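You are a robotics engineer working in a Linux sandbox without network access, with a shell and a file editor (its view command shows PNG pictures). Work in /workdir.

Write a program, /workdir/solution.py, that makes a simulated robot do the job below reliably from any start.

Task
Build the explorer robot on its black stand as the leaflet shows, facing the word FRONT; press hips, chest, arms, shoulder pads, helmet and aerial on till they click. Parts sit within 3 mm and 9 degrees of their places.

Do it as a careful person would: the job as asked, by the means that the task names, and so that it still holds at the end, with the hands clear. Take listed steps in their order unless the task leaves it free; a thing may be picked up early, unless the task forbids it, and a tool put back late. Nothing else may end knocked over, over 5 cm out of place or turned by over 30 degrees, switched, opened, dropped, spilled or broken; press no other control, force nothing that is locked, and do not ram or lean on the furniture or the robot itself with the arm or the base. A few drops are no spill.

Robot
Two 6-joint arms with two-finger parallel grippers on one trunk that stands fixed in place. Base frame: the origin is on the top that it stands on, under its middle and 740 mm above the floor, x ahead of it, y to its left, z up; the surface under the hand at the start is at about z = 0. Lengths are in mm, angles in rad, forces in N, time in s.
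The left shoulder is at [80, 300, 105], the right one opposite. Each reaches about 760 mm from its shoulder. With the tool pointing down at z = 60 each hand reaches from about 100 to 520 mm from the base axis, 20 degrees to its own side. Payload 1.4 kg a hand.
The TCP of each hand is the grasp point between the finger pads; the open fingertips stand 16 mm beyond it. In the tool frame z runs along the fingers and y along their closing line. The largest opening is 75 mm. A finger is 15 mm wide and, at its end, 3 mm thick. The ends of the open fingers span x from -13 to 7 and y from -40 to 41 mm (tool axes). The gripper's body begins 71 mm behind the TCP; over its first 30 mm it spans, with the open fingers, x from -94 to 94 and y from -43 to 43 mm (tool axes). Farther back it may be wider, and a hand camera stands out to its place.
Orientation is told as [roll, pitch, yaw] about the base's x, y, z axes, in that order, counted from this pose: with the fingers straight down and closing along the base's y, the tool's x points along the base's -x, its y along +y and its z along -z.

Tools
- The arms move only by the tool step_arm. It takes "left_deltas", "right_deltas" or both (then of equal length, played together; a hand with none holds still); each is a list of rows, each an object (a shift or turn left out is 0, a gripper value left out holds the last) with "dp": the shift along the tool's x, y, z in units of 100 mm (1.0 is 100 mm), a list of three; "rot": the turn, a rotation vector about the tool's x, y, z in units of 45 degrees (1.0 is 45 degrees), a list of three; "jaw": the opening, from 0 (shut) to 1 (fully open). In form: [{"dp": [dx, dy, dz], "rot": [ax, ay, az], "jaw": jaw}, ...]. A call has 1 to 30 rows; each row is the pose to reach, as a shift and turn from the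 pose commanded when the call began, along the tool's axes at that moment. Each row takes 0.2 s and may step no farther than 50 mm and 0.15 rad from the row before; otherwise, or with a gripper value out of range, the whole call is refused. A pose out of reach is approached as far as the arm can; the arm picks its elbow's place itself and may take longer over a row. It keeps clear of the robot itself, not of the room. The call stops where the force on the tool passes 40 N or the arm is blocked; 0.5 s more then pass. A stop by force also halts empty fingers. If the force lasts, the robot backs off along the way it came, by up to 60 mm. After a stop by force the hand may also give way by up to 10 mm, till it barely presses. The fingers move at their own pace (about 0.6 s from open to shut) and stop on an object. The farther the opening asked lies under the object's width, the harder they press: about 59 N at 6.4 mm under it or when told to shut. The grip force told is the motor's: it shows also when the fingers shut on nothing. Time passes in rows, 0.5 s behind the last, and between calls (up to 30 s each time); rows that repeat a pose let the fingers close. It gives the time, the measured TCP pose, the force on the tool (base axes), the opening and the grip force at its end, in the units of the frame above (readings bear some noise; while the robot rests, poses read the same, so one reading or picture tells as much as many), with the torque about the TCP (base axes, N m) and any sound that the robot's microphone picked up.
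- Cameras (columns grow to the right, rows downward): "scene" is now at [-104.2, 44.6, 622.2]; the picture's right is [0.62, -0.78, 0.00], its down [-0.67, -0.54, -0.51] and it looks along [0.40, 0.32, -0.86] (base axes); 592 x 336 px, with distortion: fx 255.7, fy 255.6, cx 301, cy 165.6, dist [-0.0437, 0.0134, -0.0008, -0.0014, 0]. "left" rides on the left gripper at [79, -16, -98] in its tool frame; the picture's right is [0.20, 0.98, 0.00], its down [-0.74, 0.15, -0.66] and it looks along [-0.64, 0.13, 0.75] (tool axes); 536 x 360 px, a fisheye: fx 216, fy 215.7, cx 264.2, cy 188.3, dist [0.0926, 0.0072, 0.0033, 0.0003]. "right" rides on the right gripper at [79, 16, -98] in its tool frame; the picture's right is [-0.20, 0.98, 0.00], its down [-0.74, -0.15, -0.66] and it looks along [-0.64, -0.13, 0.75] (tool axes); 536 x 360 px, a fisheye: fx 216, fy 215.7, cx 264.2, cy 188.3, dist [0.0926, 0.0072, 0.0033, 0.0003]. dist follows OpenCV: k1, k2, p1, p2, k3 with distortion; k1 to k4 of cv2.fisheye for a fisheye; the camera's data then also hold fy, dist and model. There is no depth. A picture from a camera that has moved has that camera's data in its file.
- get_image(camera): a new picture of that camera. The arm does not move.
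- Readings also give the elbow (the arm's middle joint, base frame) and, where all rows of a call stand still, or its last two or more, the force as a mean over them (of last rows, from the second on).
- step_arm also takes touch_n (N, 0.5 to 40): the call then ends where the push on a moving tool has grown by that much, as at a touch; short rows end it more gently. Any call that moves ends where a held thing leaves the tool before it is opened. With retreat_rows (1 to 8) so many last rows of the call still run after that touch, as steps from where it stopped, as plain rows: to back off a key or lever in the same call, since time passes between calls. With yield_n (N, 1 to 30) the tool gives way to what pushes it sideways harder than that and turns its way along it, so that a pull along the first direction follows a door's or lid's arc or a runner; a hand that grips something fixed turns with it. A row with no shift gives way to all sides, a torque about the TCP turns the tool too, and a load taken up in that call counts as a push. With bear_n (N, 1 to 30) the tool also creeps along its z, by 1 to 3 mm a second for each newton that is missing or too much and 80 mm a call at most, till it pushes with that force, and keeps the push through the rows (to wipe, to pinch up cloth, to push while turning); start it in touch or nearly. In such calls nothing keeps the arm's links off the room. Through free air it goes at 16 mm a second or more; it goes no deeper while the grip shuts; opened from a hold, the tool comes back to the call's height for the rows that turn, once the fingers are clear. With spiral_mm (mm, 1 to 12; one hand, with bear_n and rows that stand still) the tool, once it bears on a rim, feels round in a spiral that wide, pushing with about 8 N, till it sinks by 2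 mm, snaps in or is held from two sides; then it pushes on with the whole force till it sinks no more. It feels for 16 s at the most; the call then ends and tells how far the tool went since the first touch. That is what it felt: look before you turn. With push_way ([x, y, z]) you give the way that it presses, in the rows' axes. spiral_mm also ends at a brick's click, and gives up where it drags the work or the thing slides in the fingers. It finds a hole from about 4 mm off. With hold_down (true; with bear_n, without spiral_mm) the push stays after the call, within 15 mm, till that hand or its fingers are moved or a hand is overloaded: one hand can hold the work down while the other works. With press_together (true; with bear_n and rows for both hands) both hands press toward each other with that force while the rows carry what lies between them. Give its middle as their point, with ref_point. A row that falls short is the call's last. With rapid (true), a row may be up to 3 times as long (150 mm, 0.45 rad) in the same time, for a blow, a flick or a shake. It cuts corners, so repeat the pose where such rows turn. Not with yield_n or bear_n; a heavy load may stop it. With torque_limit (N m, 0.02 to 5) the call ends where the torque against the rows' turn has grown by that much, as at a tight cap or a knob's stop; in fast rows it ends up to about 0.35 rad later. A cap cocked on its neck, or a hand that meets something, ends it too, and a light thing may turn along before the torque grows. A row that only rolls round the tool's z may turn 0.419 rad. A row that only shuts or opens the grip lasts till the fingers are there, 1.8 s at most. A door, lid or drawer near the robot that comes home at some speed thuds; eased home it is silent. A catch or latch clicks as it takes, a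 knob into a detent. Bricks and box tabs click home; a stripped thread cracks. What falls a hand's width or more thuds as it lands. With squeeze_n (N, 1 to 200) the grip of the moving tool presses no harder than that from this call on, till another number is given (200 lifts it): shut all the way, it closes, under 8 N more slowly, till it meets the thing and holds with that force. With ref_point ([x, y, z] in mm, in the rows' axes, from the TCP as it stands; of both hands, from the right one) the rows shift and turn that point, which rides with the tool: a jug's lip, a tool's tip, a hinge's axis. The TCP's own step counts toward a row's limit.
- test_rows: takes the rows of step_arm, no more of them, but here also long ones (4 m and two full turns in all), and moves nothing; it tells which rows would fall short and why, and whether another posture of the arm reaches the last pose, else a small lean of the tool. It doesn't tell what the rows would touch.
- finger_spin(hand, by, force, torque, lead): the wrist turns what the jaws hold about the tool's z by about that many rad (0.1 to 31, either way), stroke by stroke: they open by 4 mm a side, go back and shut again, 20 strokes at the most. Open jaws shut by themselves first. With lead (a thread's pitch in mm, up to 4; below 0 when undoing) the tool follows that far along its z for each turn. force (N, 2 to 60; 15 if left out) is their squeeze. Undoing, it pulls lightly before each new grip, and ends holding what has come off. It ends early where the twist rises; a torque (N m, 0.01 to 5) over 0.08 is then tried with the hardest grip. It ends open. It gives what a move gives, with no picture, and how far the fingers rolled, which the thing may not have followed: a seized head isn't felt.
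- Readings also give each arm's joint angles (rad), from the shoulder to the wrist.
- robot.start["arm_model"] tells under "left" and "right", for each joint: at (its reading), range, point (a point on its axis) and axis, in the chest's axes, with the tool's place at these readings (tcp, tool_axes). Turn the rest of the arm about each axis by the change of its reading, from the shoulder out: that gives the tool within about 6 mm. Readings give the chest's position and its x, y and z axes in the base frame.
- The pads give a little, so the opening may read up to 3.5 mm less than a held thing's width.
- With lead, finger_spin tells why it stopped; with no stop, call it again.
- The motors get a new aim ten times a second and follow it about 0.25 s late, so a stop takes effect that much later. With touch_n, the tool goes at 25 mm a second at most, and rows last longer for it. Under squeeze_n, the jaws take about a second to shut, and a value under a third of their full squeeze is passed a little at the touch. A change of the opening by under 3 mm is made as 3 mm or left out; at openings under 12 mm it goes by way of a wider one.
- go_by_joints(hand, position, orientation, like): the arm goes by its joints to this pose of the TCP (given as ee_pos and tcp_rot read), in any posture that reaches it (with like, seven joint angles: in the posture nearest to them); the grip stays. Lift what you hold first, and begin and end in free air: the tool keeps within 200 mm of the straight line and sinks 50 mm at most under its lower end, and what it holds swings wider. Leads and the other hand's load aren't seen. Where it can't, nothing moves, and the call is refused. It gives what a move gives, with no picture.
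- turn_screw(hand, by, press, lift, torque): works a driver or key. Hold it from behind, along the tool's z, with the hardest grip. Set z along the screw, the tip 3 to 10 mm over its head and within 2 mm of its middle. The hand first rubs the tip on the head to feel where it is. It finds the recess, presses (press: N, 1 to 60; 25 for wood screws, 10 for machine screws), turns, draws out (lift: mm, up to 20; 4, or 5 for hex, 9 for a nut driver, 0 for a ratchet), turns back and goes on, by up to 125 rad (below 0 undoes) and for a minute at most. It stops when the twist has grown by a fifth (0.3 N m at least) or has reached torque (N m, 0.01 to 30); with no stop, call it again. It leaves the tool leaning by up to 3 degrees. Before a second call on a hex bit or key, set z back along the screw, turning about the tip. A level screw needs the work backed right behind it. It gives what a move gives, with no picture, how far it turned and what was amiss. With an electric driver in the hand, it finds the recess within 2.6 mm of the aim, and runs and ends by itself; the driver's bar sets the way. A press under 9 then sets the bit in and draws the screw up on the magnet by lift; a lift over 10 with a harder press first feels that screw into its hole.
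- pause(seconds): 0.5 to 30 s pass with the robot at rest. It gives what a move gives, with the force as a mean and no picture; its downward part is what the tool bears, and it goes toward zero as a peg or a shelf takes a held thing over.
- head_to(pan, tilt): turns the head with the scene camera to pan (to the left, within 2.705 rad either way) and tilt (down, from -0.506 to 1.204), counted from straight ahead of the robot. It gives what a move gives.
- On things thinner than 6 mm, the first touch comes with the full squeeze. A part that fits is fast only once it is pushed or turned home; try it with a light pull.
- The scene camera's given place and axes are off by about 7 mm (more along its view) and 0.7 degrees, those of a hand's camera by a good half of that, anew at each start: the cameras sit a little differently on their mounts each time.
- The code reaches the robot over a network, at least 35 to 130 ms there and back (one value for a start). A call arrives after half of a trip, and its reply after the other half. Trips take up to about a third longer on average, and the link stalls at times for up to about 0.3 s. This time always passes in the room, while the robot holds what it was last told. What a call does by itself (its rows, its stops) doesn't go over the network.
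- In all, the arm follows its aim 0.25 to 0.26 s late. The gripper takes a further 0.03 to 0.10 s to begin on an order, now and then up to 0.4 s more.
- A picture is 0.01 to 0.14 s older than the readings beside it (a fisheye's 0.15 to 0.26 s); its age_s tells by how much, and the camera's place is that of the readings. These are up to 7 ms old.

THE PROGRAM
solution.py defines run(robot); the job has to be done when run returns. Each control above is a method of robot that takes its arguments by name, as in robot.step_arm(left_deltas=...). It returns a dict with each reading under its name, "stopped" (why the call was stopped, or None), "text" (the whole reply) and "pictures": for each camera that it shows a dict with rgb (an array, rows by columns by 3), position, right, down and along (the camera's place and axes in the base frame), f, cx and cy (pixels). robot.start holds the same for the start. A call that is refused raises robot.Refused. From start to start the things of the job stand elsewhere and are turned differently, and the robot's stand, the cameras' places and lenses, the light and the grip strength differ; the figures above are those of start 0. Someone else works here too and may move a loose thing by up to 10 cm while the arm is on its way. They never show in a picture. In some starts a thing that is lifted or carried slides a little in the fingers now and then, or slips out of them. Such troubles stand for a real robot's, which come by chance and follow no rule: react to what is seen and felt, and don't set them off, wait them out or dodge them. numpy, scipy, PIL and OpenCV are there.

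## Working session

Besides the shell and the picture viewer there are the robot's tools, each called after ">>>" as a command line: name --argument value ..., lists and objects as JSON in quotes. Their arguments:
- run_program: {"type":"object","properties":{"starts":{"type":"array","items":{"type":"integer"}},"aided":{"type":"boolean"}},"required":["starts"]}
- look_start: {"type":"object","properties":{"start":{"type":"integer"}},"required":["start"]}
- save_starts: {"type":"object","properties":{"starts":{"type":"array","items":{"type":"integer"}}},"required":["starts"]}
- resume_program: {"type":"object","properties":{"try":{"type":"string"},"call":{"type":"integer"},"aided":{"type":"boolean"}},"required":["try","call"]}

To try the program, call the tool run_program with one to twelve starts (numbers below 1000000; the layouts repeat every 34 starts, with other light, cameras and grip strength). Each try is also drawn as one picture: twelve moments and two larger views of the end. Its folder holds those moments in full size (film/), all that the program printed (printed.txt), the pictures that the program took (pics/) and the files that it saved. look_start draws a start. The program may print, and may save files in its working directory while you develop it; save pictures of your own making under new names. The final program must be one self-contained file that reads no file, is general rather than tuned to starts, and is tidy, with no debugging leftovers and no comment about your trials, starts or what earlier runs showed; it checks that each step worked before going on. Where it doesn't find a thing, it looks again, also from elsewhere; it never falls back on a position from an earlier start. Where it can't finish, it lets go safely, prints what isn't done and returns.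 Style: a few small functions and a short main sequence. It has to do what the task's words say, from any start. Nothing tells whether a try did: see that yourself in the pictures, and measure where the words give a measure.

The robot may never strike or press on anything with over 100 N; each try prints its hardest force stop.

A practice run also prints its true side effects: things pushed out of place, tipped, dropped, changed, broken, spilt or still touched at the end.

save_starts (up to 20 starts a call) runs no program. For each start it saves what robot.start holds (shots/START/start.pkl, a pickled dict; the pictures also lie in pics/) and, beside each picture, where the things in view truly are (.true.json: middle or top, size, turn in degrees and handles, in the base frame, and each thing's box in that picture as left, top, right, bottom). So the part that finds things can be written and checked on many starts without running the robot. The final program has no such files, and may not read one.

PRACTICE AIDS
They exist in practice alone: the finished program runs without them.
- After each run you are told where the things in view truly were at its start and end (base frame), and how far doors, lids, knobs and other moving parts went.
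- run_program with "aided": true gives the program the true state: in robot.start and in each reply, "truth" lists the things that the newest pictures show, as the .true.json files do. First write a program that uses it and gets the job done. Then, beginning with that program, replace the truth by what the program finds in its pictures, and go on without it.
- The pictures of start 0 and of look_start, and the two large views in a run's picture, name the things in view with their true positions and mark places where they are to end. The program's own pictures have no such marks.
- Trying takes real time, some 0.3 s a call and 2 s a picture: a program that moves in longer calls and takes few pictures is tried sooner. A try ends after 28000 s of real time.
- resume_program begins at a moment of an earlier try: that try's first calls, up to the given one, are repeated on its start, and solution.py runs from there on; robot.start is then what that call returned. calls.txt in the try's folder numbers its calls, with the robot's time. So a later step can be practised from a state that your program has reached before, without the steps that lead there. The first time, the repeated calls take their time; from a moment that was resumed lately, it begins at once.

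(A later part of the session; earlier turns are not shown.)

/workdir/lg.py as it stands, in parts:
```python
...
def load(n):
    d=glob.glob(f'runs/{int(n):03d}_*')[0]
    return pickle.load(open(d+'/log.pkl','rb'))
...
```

View /workdir/v/a.png

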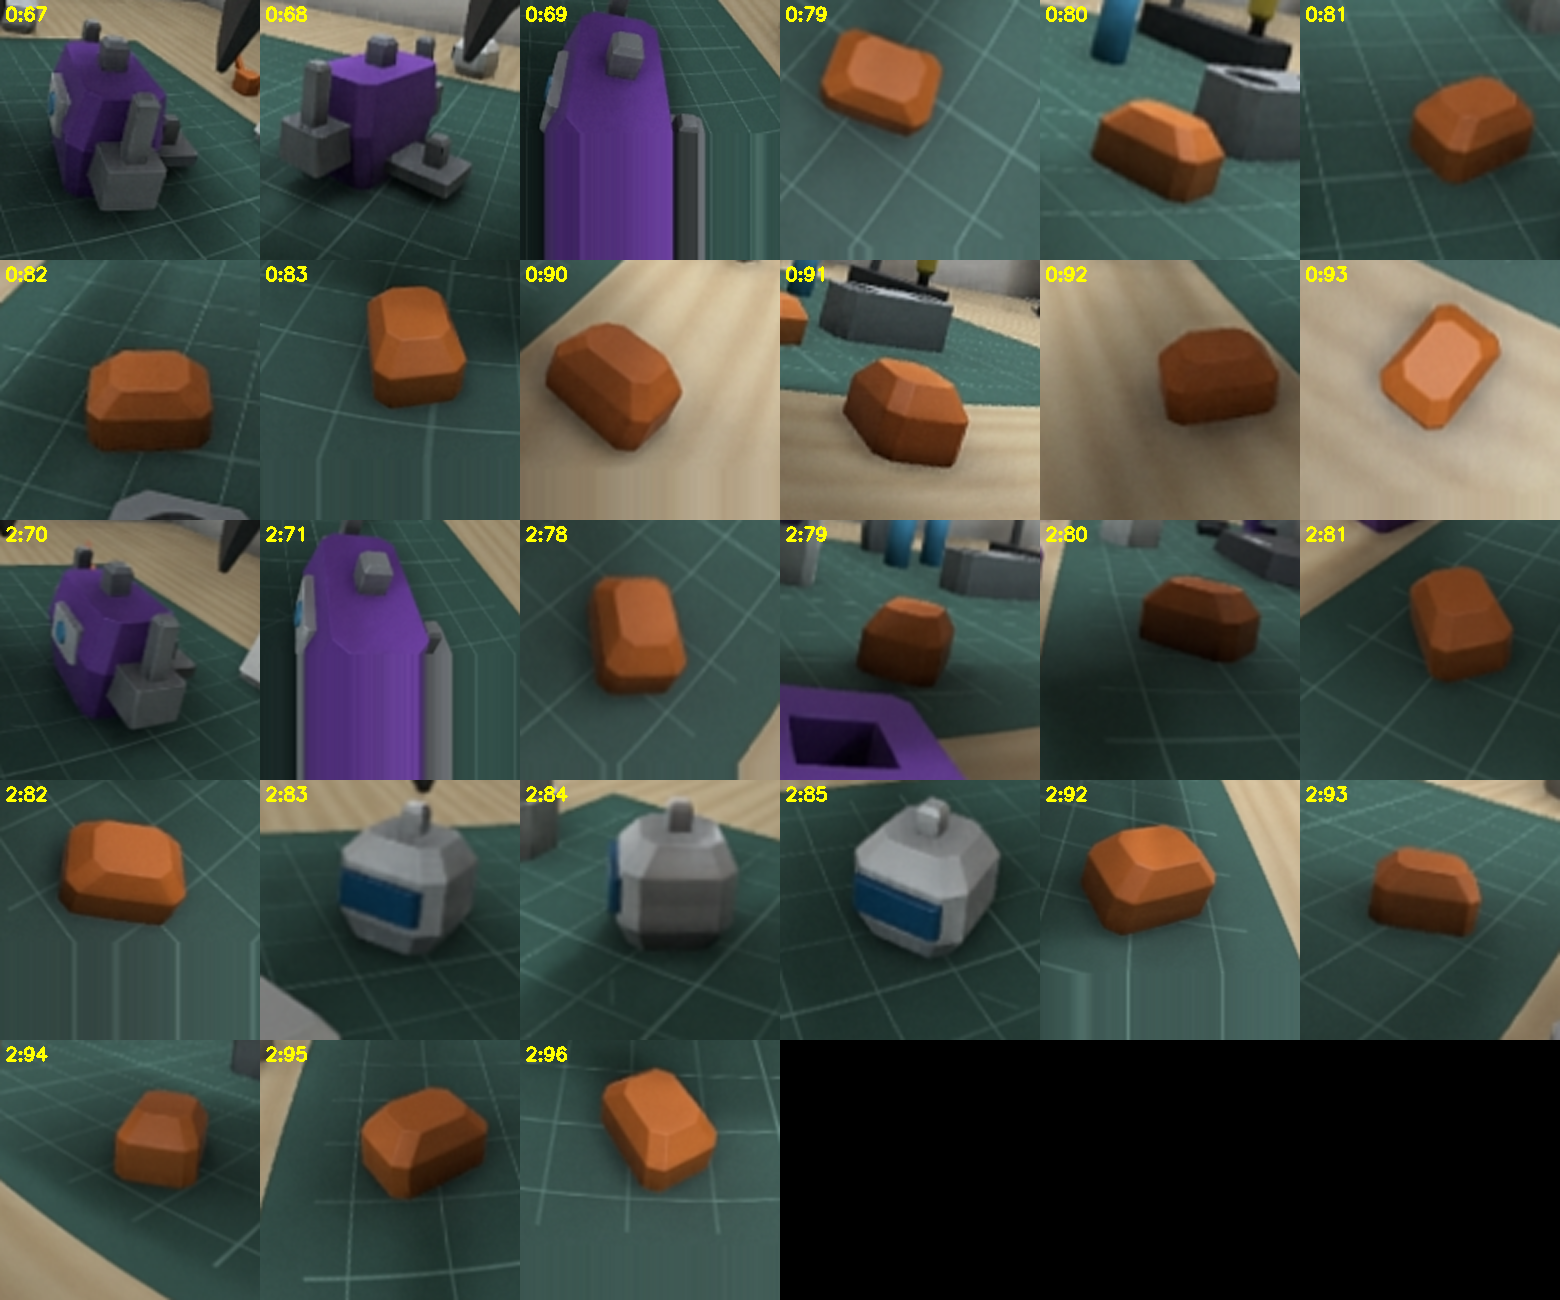

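```bash
cd /workdir; ls; cat kin.py; cat cam.py; cat dev.py; cat lg.py mont.py util.py
```

```text
__pycache__
base.py
cam.py
dev.py
g6.pkl
kin.py
kin0.py
lg.py
mont.py
pics
runs
shots
solution.py
start0
t1.py
t2.py
t3.py
t4.py
util.py
v
import numpy as np
from scipy.spatial.transform import Rotation as Rot
DOWN = np.diag([-1.0, 1.0, -1.0])
SIDE = {"left": 1.0, "right": -1.0}
LIMITS = np.array([[-2.583, 3.019], [-1.536, 2.059], [0.035, 3.054], [-1.536, 1.536], [0.035, 3.107], [-2.059, 2.059]])
def rx(a):
    c, s = np.cos(a), np.sin(a)
    return np.array([[1, 0, 0], [0, c, -s], [0, s, c]])
def ry(a):
    c, s = np.cos(a), np.sin(a)
    return np.array([[c, 0, s], [0, 1, 0], [-s, 0, c]])
def rz(a):
    c, s = np.cos(a), np.sin(a)
    return np.array([[c, -s, 0], [s, c, 0], [0, 0, 1]])
def pose(R=np.eye(3), p=(0, 0, 0)):
    T = np.eye(4); T[:3, :3] = R; T[:3, 3] = p
    return T
def inv(T):
    return pose(T[:3, :3].T, -T[:3, :3].T @ T[:3, 3])
def rotvec(R): return Rot.from_matrix(R[:3,:3]).as_rotvec()
def chain(q, hand='left'):
    s = SIDE[hand]
    base = np.array([60.0, 300 * s, 105]); A = rz(-s * q[0])
    sh = base + A @ [20, 0, 0]
    el = sh + A @ ry(q[1]) @ [0, 0, 264]
    wr = el + A @ ry(q[1] + q[2] - np.pi / 2) @ [245, 0, 60]
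    B = A @ ry(q[1] + q[2] + q[3] - np.pi)
    w2 = wr + B @ [0, 0, -74]
    C = B @ rx(s * (q[4] - np.pi / 2)) @ rz(s * q[5])
    T = pose(C @ DOWN, w2 + C @ [-44, 0, -166.25])
    pts = np.array([base, sh, el, wr, w2, w2])
    axes = np.array([[0, 0, -s], A[:, 1], A[:, 1], A[:, 1], s * B[:, 0], s * C[:, 2]])
    return T, pts, axes
def fk(q, hand='left'): return chain(q, hand)[0]
def jac(q, hand='left'):
    T, pts, axes = chain(q, hand)
    return np.vstack([np.cross(axes, T[:3, 3] - pts).T, axes.T])
def ik(T, hand='left'):
    s = SIDE[hand]
    C = T[:3, :3] @ DOWN
    w2 = T[:3, 3] - C @ [-44, 0, -166.25] - [60.0, 300 * s, 105]
    yaw = np.arctan2(w2[1], w2[0])
    M = rz(-yaw) @ C
    phi = np.arctan2(M[0, 2], M[2, 2]); e = np.arcsin(np.clip(-M[1, 2], -1, 1)); f = np.arctan2(M[1, 0], M[1, 1])
    wr = rz(-yaw) @ w2 - ry(phi) @ [0, 0, -74] - [20, 0, 0]
    d = np.hypot(wr[0], wr[2]); L = np.hypot(245, 60)
    c = (d * d - 264 ** 2 - L * L) / (2 * 264 * L)
    if abs(c) > 1: return None
    bend = np.arccos(c)
    q2 = np.arctan2(wr[0], wr[2]) - np.arctan2(L * np.sin(bend), 264 + L * np.cos(bend))
    q3 = bend + np.arctan2(60, 245)
    return np.array([-s * yaw, q2, q3, phi + np.pi - q2 - q3, s * e + np.pi / 2, s * f])
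def margin(q):
    return -1 if q is None else min((q - LIMITS[:, 0]).min(), (LIMITS[:, 1] - q).min())
def tool(yaw, pitch, roll=0):
    return rz(np.radians(yaw)) @ ry(-np.radians(pitch)) @ rx(np.radians(roll)) @ DOWN
def readpose(r, hand='left'):
    return pose(Rot.from_euler('xyz', r[hand + '_tcp_rot']).as_matrix() @ DOWN, r[hand + '_ee_pos'])
def readq(r, hand='left'):
    return np.delete(r[hand + '_joint angles'], 2)
import numpy as np, cv2
from kin import *
GRID = 20.0
class Picture:
    def __init__(self, data):
        self.rgb = data["rgb"].astype(np.float32)
        self.focal = np.array([data["f"], data["fy"]]); self.centre = np.array([data["cx"], data["cy"]])
        self.dist = np.array(data["dist"], float); self.fisheye = data["model"] == "fisheye"
        axes = np.array([data["right"], data["down"], data["along"]], float).T
        u, _, vt = np.linalg.svd(axes)
        self.told = pose(u @ vt, data["position"]); self.pose = self.told.copy()
    def pixels(self, v):
        k = self.dist
        if self.fisheye:
            r = np.hypot(v[..., 0], v[..., 1]) + 1e-9
            a = np.arctan2(r, v[..., 2]); a2 = a * a
            n = v[..., :2] * (a * (1 + a2 * (k[0] + a2 * (k[1] + a2 * (k[2] + a2 * k[3])))) / r)[..., None]
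        else:
            z = np.maximum(v[..., 2], 1e-3)
            x, y = v[..., 0] / z, v[..., 1] / z; r2 = np.minimum(x * x + y * y, 4)
            g = 1 + r2 * (k[0] + r2 * (k[1] + r2 * k[4]))
            n = np.stack([x * g + 2 * k[2] * x * y + k[3] * (r2 + 2 * x * x), y * g + k[2] * (r2 + 2 * y * y) + 2 * k[3] * x * y], -1)
        return n * self.focal + self.centre
    def project(self, P, T=None):
        T = self.pose if T is None else T
        return self.pixels((P - T[:3, 3]) @ T[:3, :3])
    def rays(self, uv):
        n = (np.asarray(uv, float) - self.centre) / self.focal; k = self.dist
        if self.fisheye:
            d = np.hypot(n[..., 0], n[..., 1]) + 1e-9; a = np.minimum(d, 1.5)
            for _ in range(5):
                a2 = a * a
                a = a - (a * (1 + a2 * (k[0] + a2 * (k[1] + a2 * (k[2] + a2 * k[3])))) - d) / (1 + a2 * (3 * k[0] + a2 * (5 * k[1] + a2 * (7 * k[2] + 9 * a2 * k[3]))))
            return np.concatenate([n * (np.sin(a) / d)[..., None], np.cos(a)[..., None]], -1)
        v = np.concatenate([n, np.ones(n.shape[:-1] + (1,))], -1)
        for _ in range(8):
            v[..., :2] += (np.asarray(uv) - self.pixels(v)) / self.focal
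        return v / np.linalg.norm(v, axis=-1, keepdims=True)
    def on_level(self, uv, z=0.0):
        d = self.rays(uv) @ self.pose[:3, :3].T
        return self.pose[:3, 3] + d * ((z - self.pose[2, 3]) / np.minimum(d[..., 2:], -1e-6))
def sample(im, uv):
    sh = uv.shape[:-1]
    m = np.ascontiguousarray(uv.reshape(-1, 1, 2) if len(sh) != 2 else uv, np.float32)
    return cv2.remap(im, m, None, cv2.INTER_LINEAR, borderMode=cv2.BORDER_REPLICATE).reshape(sh + im.shape[2:])
def matmask(pic):
    L = np.log(cv2.GaussianBlur(pic.rgb, (0, 0), 1.2) + 6)
    gr, bg = L[..., 1] - L[..., 0], L[..., 2] - L[..., 1]
    return ((gr > 0.16) & (bg > -0.45) & (bg < 0.03)).astype(np.uint8)
def ridges(pic):
    """unit rays of points on the grid lines and normals of planes through line and camera"""
    mask = cv2.erode(matmask(pic), np.ones((5, 5), np.uint8))
    g = np.log(cv2.GaussianBlur(pic.rgb @ np.float32([.3, .4, .3]), (0, 0), 1.1) + 6)
    d = lambda im, x, y: cv2.Sobel(im, cv2.CV_32F, x, y, ksize=3) / (8 if x + y == 1 else 4)
    gx, gy, xx, yy, xy = d(g, 1, 0), d(g, 0, 1), d(g, 2, 0), d(g, 0, 2), d(g, 1, 1)
    a, b = (cv2.GaussianBlur(t, (0, 0), 0.7) for t in ((xx - yy) / 2, xy))
    lam = (xx + yy) / 2 - np.hypot(a, b)
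    y, x = np.nonzero((mask > 0) & (lam < -0.004) & (np.hypot(a, b) > -0.3 * lam))
    w = -lam * (lam < 0) * mask
    a2, b2 = (cv2.GaussianBlur(t * w, (0, 0), 2.0)[y, x] for t in (a, b))
    ang = 0.5 * np.arctan2(-b2, -a2); n = np.stack([np.cos(ang), np.sin(ang)], 1)
    t = -(gx[y, x] * n[:, 0] + gy[y, x] * n[:, 1]) / lam[y, x]
    ok = np.abs(t) < 0.55
    uv = (np.stack([x, y], 1) + n * t[:, None])[ok]; n = n[ok]
    r = pic.rays(uv); m = np.cross(r, pic.rays(uv + n[:, ::-1] * [1, -1]))
    return r, m / np.linalg.norm(m, axis=1, keepdims=True), -lam[y, x][ok], uv
def turn(w): return Rot.from_rotvec(w).as_matrix()
def level(R, r, m, w):
    for s in (0.2, 0.12, 0.08, 0.05, 0.05, 0.04, 0.04):
        M = m @ R.T; ax = (np.abs(M[:, 1]) < np.abs(M[:, 0])).astype(int)
        e = M[np.arange(len(M)), ax]; J = np.cross(M, np.eye(3)[ax])
        W = w / (1 + (e / s) ** 2) ** 2 * ((r @ R[2]) < -0.15)
        R = turn(-np.linalg.solve(J.T * W @ J + 1e-3 * np.eye(3), J.T * W @ e)) @ R
    return R
def gridterms(T, r, m):
    D = r @ T[:3, :3].T; M = m @ T[:3, :3].T; i = np.arange(len(r))
    ax = (np.abs(M[:, 0]) < np.abs(M[:, 1])).astype(int)   # coordinate that is constant along the line
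    h = T[2, 3]; s = -h / np.minimum(D[:, 2], -1e-3)
    off = D[i, ax] * s; c = T[ax, 3] + off
    e = (c + GRID / 2) % GRID - GRID / 2
    N = np.eye(3)[ax] * h + np.outer(off, [0, 0, 1]); rho = np.hypot(h, off); N /= rho[:, None]
    k = 216 / s
    res = e * h / rho * k; gap = GRID * h / rho * k
    J = np.hstack([N * k[:, None], np.cross(D, N) * 216])
    ok = (D[:, 2] < -0.1) & (gap > 5) & (np.abs(M[i, 1 - ax]) < 0.2)
    return res, J, gap, ok, c, ax
def shifted(T, d): return pose(turn(d[3:]) @ T[:3, :3], T[:3, 3] + d[:3])
def gridfit(T, r, m, w, scales=(3, 2, 2, 1.2, 1.2, 0.7, 0.7, 0.5, 0.5)):
    for s in scales:
        res, J, gap, ok, c, ax = gridterms(T, r, m)
        W = w * ok * (gap > 4 * s) / (1 + (res / s) ** 2) ** 2
        H = J.T * W @ J
        T = shifted(T, -np.linalg.solve(H + np.diag([.1] * 3 + [3000] * 3), J.T * W @ res))
    res, J, gap, ok, c, ax = gridterms(T, r, m)
    return T, H, float((w * ok * (np.abs(res) < 0.7)).sum()), float((w*ok).sum())
def gridpose(pic, T, wide=True):
    r, m, w, uv = ridges(pic); w = np.minimum(w / 0.015, 1)
    if len(r) < 100: return None
    R = level(T[:3, :3], r, m, w); best = None
    for tilt in ([0,0,0],[.015,0,0],[-.015,0,0],[0,.015,0],[0,-.015,0]):
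        T1 = pose(turn(tilt)@R, T[:3, 3]); res, J, gap, ok, c, ax = gridterms(T1, r, m)
        ok &= gap > 9
        hs = np.arange(-25, 25.1, 1.0) + T[2, 3]; off = (c - T[ax, 3]) / T[2, 3]
        Z = np.array([np.exp(2j * np.pi / GRID * (T[a, 3] + np.outer(hs, off[ok & (ax == a)]))) @ w[ok & (ax == a)] for a in (0, 1)])
        k = np.abs(Z).sum(0).argmax()
        T1[:3, 3] = [*(T[:2, 3] - np.angle(Z[:, k]) * GRID / 2 / np.pi), hs[k]]
        out = gridfit(T1, r, m, w)
        if best is None or out[2] > best[2]: best = out
    return best
import time, pickle, sys
sys.path.insert(0,'/workdir')
from kin import *
np.set_printoptions(precision=3,suppress=True,linewidth=200)
class A:
    def __init__(s,robot,hand='left',sync=True):
        s.r=robot; s.h=hand; s.last=robot.start; s.log=[]; s.jaw=None
        s.cmd=readpose(s.last,hand)
        if sync: s.sync()
    def sync(s,T=None):
        T=s.pose() if T is None else T
        s.last=s.r.go_by_joints(hand=s.h,position=list(T[:3,3]),orientation=list(Rot.from_matrix(T[:3,:3]@DOWN).as_euler('xyz')))
        s.cmd=T.copy()
    def pose(s): return readpose(s.last,s.h)
    def q(s): return readq(s.last,s.h)
    def rows(s,Ts,jaw=None):
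        out=[]
        for T in Ts:
            D=inv(s.cmd)@T
            r={'dp':[float(v) for v in D[:3,3]/100],'rot':[float(v) for v in rotvec(D)/(np.pi/4)]}
            if jaw is not None: r['jaw']=jaw
            out.append(r)
        return out
    def play(s,Ts,jaw=None,**kw):
        out=[]; prev=s.cmd
        for T in Ts:
            D=inv(prev)@T; w=rotvec(D); n=int(max(1,np.ceil(np.linalg.norm(D[:3,3])/49),np.ceil(np.linalg.norm(w)/.147)))
            out+=[prev@pose(Rot.from_rotvec(w*k/n).as_matrix(),D[:3,3]*k/n) for k in range(1,n+1)]; prev=T
        Ts=out
        for i in range(0,len(Ts),30):
            part=Ts[i:i+30]
            s.last=s.r.step_arm(**{s.h+'_deltas':s.rows(part,jaw)},**kw)
            s.cmd=part[-1].copy()
            s.log.append(('move',s.cmd.copy(),{k:v for k,v in s.last.items() if k not in('pictures',)}))
            if s.last['stopped'] or 'reach' in s.last['text']: print('!!',s.last['stopped'],[l for l in s.last['text'].split('\n') if 'reach' in l])
        return s.last
    def line(s,T,step=40,ang=0.13):
        D=inv(s.cmd)@T; w=rotvec(D)
        n=int(max(1,np.ceil(np.linalg.norm(D[:3,3])/step),np.ceil(np.linalg.norm(w)/ang)))
        return [s.cmd@pose(Rot.from_rotvec(w*k/n).as_matrix(),D[:3,3]*k/n) for k in range(1,n+1)]
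    def go(s,T,jaw=None,step=40,**kw): return s.play(s.line(T,step),jaw,**kw)
    def goq(s,q,jaw=None,**kw):
        q0=ik(s.cmd,s.h); n=1
        while True:
            Ts=[fk(q0+(q-q0)*k/n,s.h) for k in range(n+1)]
            if all(np.linalg.norm(a[:3,3]-b[:3,3])<45 and np.linalg.norm(rotvec(inv(a)@b))<0.14 for a,b in zip(Ts,Ts[1:])): break
            n+=1
        return s.play(Ts[1:],jaw,**kw)
    def shot(s,cam=None,tag=''):
        cam=cam or s.h
        r=s.r.get_image(camera=cam)
        s.log.append(('pic',tag,cam,r['pictures'][cam],s.cmd.copy(),{k:v for k,v in s.last.items() if k!='pictures'},r.get('truth')))
        return r
    def save(s,name='log.pkl'): pickle.dump(s.log,open(name,'wb'))
import pickle, glob, numpy as np, cv2
from kin import *
from mont import *
np.set_printoptions(precision=3,suppress=True,linewidth=200)
def load(n):
    d=glob.glob(f'runs/{int(n):03d}_*')[0]
    return pickle.load(open(d+'/log.pkl','rb'))
def pics(n): return [e for e in load(n) if e[0]=='pic']
def picsof(d): return [e for e in pickle.load(open(f'runs/{d}/log.pkl','rb')) if e[0]=='pic']
import cv2, numpy as np, glob, sys
def mont(ims,cols,out='v/a.png'):
    h=max(i.shape[0] for i in ims); w=max(i.shape[1] for i in ims)
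    ims=[np.pad(i,((0,h-i.shape[0]),(0,w-i.shape[1]),(0,0))) for i in ims]
    while len(ims)%cols: ims.append(ims[0]*0)
    cv2.imwrite(out,np.vstack([np.hstack(ims[i:i+cols]) for i in range(0,len(ims),cols)]))
def up(im,k): return cv2.resize(im,None,fx=k,fy=k,interpolation=cv2.INTER_CUBIC)
import numpy as np, cv2, json, pickle
from scipy.spatial.transform import Rotation as Rot
def loadcam(path):
    d=json.load(open(path.replace('.png','.json')))
    d={k:(np.array(v) if isinstance(v,list) else v) for k,v in d.items()}
    d['rgb']=cv2.imread(path)[:,:,::-1].copy()
    return d
def rays(c,uv):
    uv=np.asarray(uv,float).reshape(-1,1,2)
    K=np.array([[c['f'],0,c['cx']],[0,c['fy'],c['cy']],[0,0,1]])
    if c['model']=='fisheye': n=cv2.fisheye.undistortPoints(uv,K,np.array(c['dist'])[:4]).reshape(-1,2)
    else: n=cv2.undistortPoints(uv,K,np.array(c['dist'])).reshape(-1,2)
    return n[:,:1]*c['right']+n[:,1:]*c['down']+c['along']
def onz(c,uv,z=0):
    r=rays(c,uv); return c['position']+r*((z-c['position'][2])/r[:,2:])
```

View /workdir/start0/pics/000_scene.png

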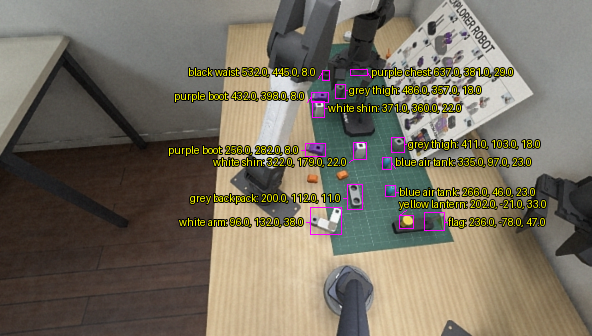

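```bash
cd /workdir; ls runs runs/007_start0 runs/007_start0/pics runs/004_start0/pics; python -c "
import json
t=json.load(open('runs/007_start0/truth.json'))
for x in (t if isinstance(t,list) else t.values()): print(x)
"; cat solution.py; cat t4.py
```

```text
runs:
002_start1
003_start0
004_start0
005_start0
006_start1
007_start0
007_start1
007_start2
007_start3
007_start4
007_start5
007_start6
007_start7
008_start0
009_start0
010_start0
011_start0
012_start0
012_start2

runs/004_start0/pics:
000_left.json
000_left.png
000_right.json
000_right.png
000_scene.json
000_scene.png
004_left.json
004_left.png
008_left.json
008_left.png
011_left.json
011_left.png
014_left.json
014_left.png
018_left.json
018_left.png
021_left.json
021_left.png
024_left.json
024_left.png
028_left.json
028_left.png
031_left.json
031_left.png
034_left.json
034_left.png
038_left.json
038_left.png
041_left.json
041_left.png
044_left.json
044_left.png
048_left.json
048_left.png
051_left.json
051_left.png

runs/007_start0:
calls.txt
film
film.png
log.pkl
pics
printed.txt
solution.py
truth.json

runs/007_start0/pics:
000_left.json
000_left.png
000_right.json
000_right.png
000_scene.json
000_scene.png
007_scene.json
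007_scene.png
010_scene.json
010_scene.png
012_scene.json
012_scene.png
015_left.json
015_left.png
019_left.json
019_left.png
022_left.json
022_left.png
026_left.json
026_left.png
{'name': 'purple boot', 'centre': [432.0, 398.0, 8.0], 'size': [28.0, 52.0, 16.0], 'yaw': -150.0, 'tilt': 0, 'foot_top_z': [0.0, 16.0]}
{'name': 'white shin', 'centre': [371.0, 360.0, 22.0], 'size': [28.0, 37.0, 44.0], 'yaw': -132.0, 'tilt': 0, 'foot_top_z': [0.0, 44.0]}
{'name': 'grey thigh', 'centre': [486.0, 357.0, 18.0], 'size': [26.0, 26.0, 36.0], 'yaw': 178.0, 'tilt': 0, 'foot_top_z': [0.0, 36.0]}
{'name': 'purple boot', 'centre': [256.0, 282.0, 8.0], 'size': [28.0, 52.0, 16.0], 'yaw': -158.0, 'tilt': 0, 'foot_top_z': [0.0, 16.0]}
{'name': 'white shin', 'centre': [322.0, 179.0, 22.0], 'size': [28.0, 37.0, 44.0], 'yaw': -136.0, 'tilt': 0, 'foot_top_z': [0.0, 44.0]}
{'name': 'grey thigh', 'centre': [411.0, 103.0, 18.0], 'size': [26.0, 26.0, 36.0], 'yaw': -113.0, 'tilt': 0, 'foot_top_z': [0.0, 36.0]}
{'name': 'black waist', 'centre': [532.0, 445.0, 8.0], 'size': [34.0, 26.0, 16.0], 'yaw': -150.0, 'tilt': 0, 'foot_top_z': [0.0, 16.0]}
{'name': 'blue air tank', 'centre': [335.0, 97.0, 23.0], 'size': [16.0, 16.0, 46.0], 'yaw': -137.0, 'tilt': 0, 'foot_top_z': [0.0, 46.0]}
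{'name': 'blue air tank', 'centre': [266.0, 46.0, 23.0], 'size': [16.0, 16.0, 46.0], 'yaw': -163.0, 'tilt': 0, 'foot_top_z': [0.0, 46.0]}
{'name': 'grey backpack', 'centre': [200.0, 112.0, 11.0], 'size': [59.0, 24.0, 22.0], 'yaw': -136.0, 'tilt': 0, 'foot_top_z': [0.0, 22.0]}
{'name': 'flag', 'centre': [236.0, -78.0, 47.0], 'size': [36.0, 8.0, 88.0], 'yaw': -135.0, 'tilt': 3, 'foot_top_z': [2.0, 92.0]}
{'name': 'yellow lantern', 'centre': [202.0, -21.0, 33.0], 'size': [22.0, 22.0, 57.0], 'yaw': -135.0, 'tilt': 0, 'foot_top_z': [4.0, 61.0]}
{'name': 'white hip block', 'centre': [426.0, 515.0, 25.0], 'size': [68.0, 32.0, 50.0], 'yaw': -114.0, 'tilt': 0, 'foot_top_z': [0.0, 50.0]}
{'name': 'purple chest', 'centre': [637.0, 381.0, 29.0], 'size': [93.0, 65.0, 58.0], 'yaw': -147.0, 'tilt': 0, 'foot_top_z': [0.0, 58.0]}
{'name': 'white arm', 'centre': [512.0, 569.0, 38.0], 'size': [37.0, 65.0, 75.0], 'yaw': -129.0, 'tilt': 0, 'foot_top_z': [0.0, 75.0]}
{'name': 'white arm', 'centre': [96.0, 132.0, 38.0], 'size': [37.0, 65.0, 75.0], 'yaw': -163.0, 'tilt': 0, 'foot_top_z': [0.0, 75.0]}
{'name': 'orange shoulder pad', 'centre': [234.0, 172.0, 8.0], 'size': [20.0, 28.0, 16.0], 'yaw': -117.0, 'tilt': 0, 'foot_top_z': [0.0, 16.0]}
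{'name': 'white helmet', 'centre': [766.0, 509.0, 19.0], 'size': [32.0, 32.0, 38.0], 'yaw': -155.0, 'tilt': 0, 'foot_top_z': [0.0, 38.0]}
{'name': 'orange aerial', 'centre': [771.0, 325.0, 14.0], 'size': [48.0, 16.0, 28.0], 'yaw': -140.0, 'tilt': 0, 'foot_top_z': [0.0, 28.0]}
{'name': 'figure stand', 'centre': [429.0, 250.0, 62.0], 'size': [132.0, 96.0, 124.0], 'yaw': -135.0, 'tilt': 0, 'foot_top_z': [0.0, 124.0]}
{'name': 'leaflet', 'centre': [611.0, 107.0, 133.0], 'size': [420.0, 193.0, 265.0], 'yaw': -137.0, 'tilt': 0, 'foot_top_z': [0.0, 265.0]}
{'name': 'orange shoulder pad', 'centre': [173.0, 228.0, 8.0], 'size': [20.0, 28.0, 16.0], 'yaw': -147.0, 'tilt': 0, 'foot_top_z': [0.0, 16.0]}
import sys; sys.path.insert(0,'/workdir')
from dev import *
import json,os
CAM=np.array([79,-16,-98.])
def run(robot):
    a=A(robot)
    things=json.load(open('/workdir/runs/007_start%s/truth.json'%os.getcwd().split('start')[-1]))
    lf=[t for t in things if t['name']=='leaflet'][0]; things=[t for t in things if t is not lf]
    LR=rz(np.radians(lf['yaw'])); ln=LR@[0,-.875,.485]
    def lifted(X):
        for dp in range(0,60,5):
            for sg in (1,-1):
                Y=X.copy(); Y[2,3]=max(Y[2,3],175); Y=Y@pose(ry(sg*np.radians(dp)))
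                if margin(ik(Y))>0.06 and (Y@[79,-16,-98,1])[2]>165: return ik(Y)
    def view(T):
        q=ik(T)
        if margin(q)<0.05: return False
        q1,q2=lifted(a.cmd),lifted(T)
        if q1 is None or q2 is None: return False
        for k in np.linspace(0,1,8):
            if not free(fk(q+(q2-q)*k)): return False
        a.goq(q1); a.goq(q2); a.goq(q); a.last=robot.pause(seconds=0.8)
        a.shot(); return True
    def free(T):
        pts=[(T@[*p,1])[:3] for p in ([0,38,16],[0,-38,16],[0,0,0],[0,40,-30],[0,-40,-30],CAM,CAM+[14,0,-16],[-85,0,-71],[30,-16,-130])]
        for k in pts:
            for o in things:
                l=(k-o['centre'])@rz(np.radians(o['yaw'])); h=np.array(o['size'])/2
                if o['name']=='figure stand' and k[2]>45: h=np.array([25,12,62])
                if (np.abs(l)<h+26).all(): return False
            if k[2]<30 or (k-lf['centre']-LR@[0,-20,0])@ln<35 or (np.hypot(k[0]-60,k[1]-300)<85): return False
        return True
    for t in things:
        c=np.array(t['centre'],float)
        if t['name']=='figure stand': c[2]=100
        rad=np.degrees(np.arctan2(c[1]-300,c[0]-60))
        for dy,ps,offs in ((-100,(25,10,40),(30,15)),(-55,(45,35,55),(20,5)),(0,(50,58,42),(20,5)),(55,(45,35,55),(20,5)),(100,(25,10,40),(30,15)),(0,(5,15,30,40),(36,25))):
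            def attempt():
              for dist in range(70,200,10):
                for p in ps:
                  for off in offs:
                   for side in (0,25,-25):
                    R=tool(rad+dy+side,p); y=np.radians(rad+dy)
                    ang=np.radians(p+39-off); d=np.array([np.sin(ang)*np.cos(y),np.sin(ang)*np.sin(y),-np.cos(ang)])
                    T=pose(R,c-d*dist-R@CAM)
                    if margin(ik(T))>0.05 and free(T) and view(T):
                        a.log[-1]=a.log[-1][:1]+(t['name']+str(t['centre']),)+a.log[-1][2:]; return
            attempt()
    a.save()
from lg import *
from cam import *
import sys
from scipy.optimize import least_squares
M=pose(rz(np.radians(-135)),[429,250,0])
P=pics(8); D=[]
mount=np.mean([inv(readpose(e[5]))@Picture(e[3]).told for e in P],0)
for i,e in enumerate(P):
    p=Picture(e[3]); T0=inv(M)@p.told
    T,H,sc,tot=gridpose(p,T0)
    if i==0: off=T[:2,3]-T0[:2,3]; print(off)
    T[:2,3]-=20*np.round((T[:2,3]-T0[:2,3]-off)/20)
    q=ik(readpose(e[5])); q2=ik(p.told@inv(mount))
    if sc>600: D.append((q,T,mount,ik(e[4])-q,q2,i))
print(len(D))
exec(open('t2.py').read().split('mount=D[0][2]')[1].split('\n',1)[1].split("for m in")[0])
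for m in ('','gb','gbs'): r=fit(m)
print(r[-12:].round(1))
print(np.array([d[4]-d[0] for d in D[-12:]])*1000); print(np.array([d[3] for d in D[-12:]])*1000)
D=[(d[4],)+d[1:] for d in D]
for m in ('','gb'): r=fit(m)
a=np.array([cv2.cvtColor(e[3]['rgb'],cv2.COLOR_RGB2GRAY) for e in P])
mont([up(cv2.cvtColor(x[130:200,170:350].astype(np.uint8),cv2.COLOR_GRAY2BGR),4) for x in (a.max(0),a.mean(0))],2)
```

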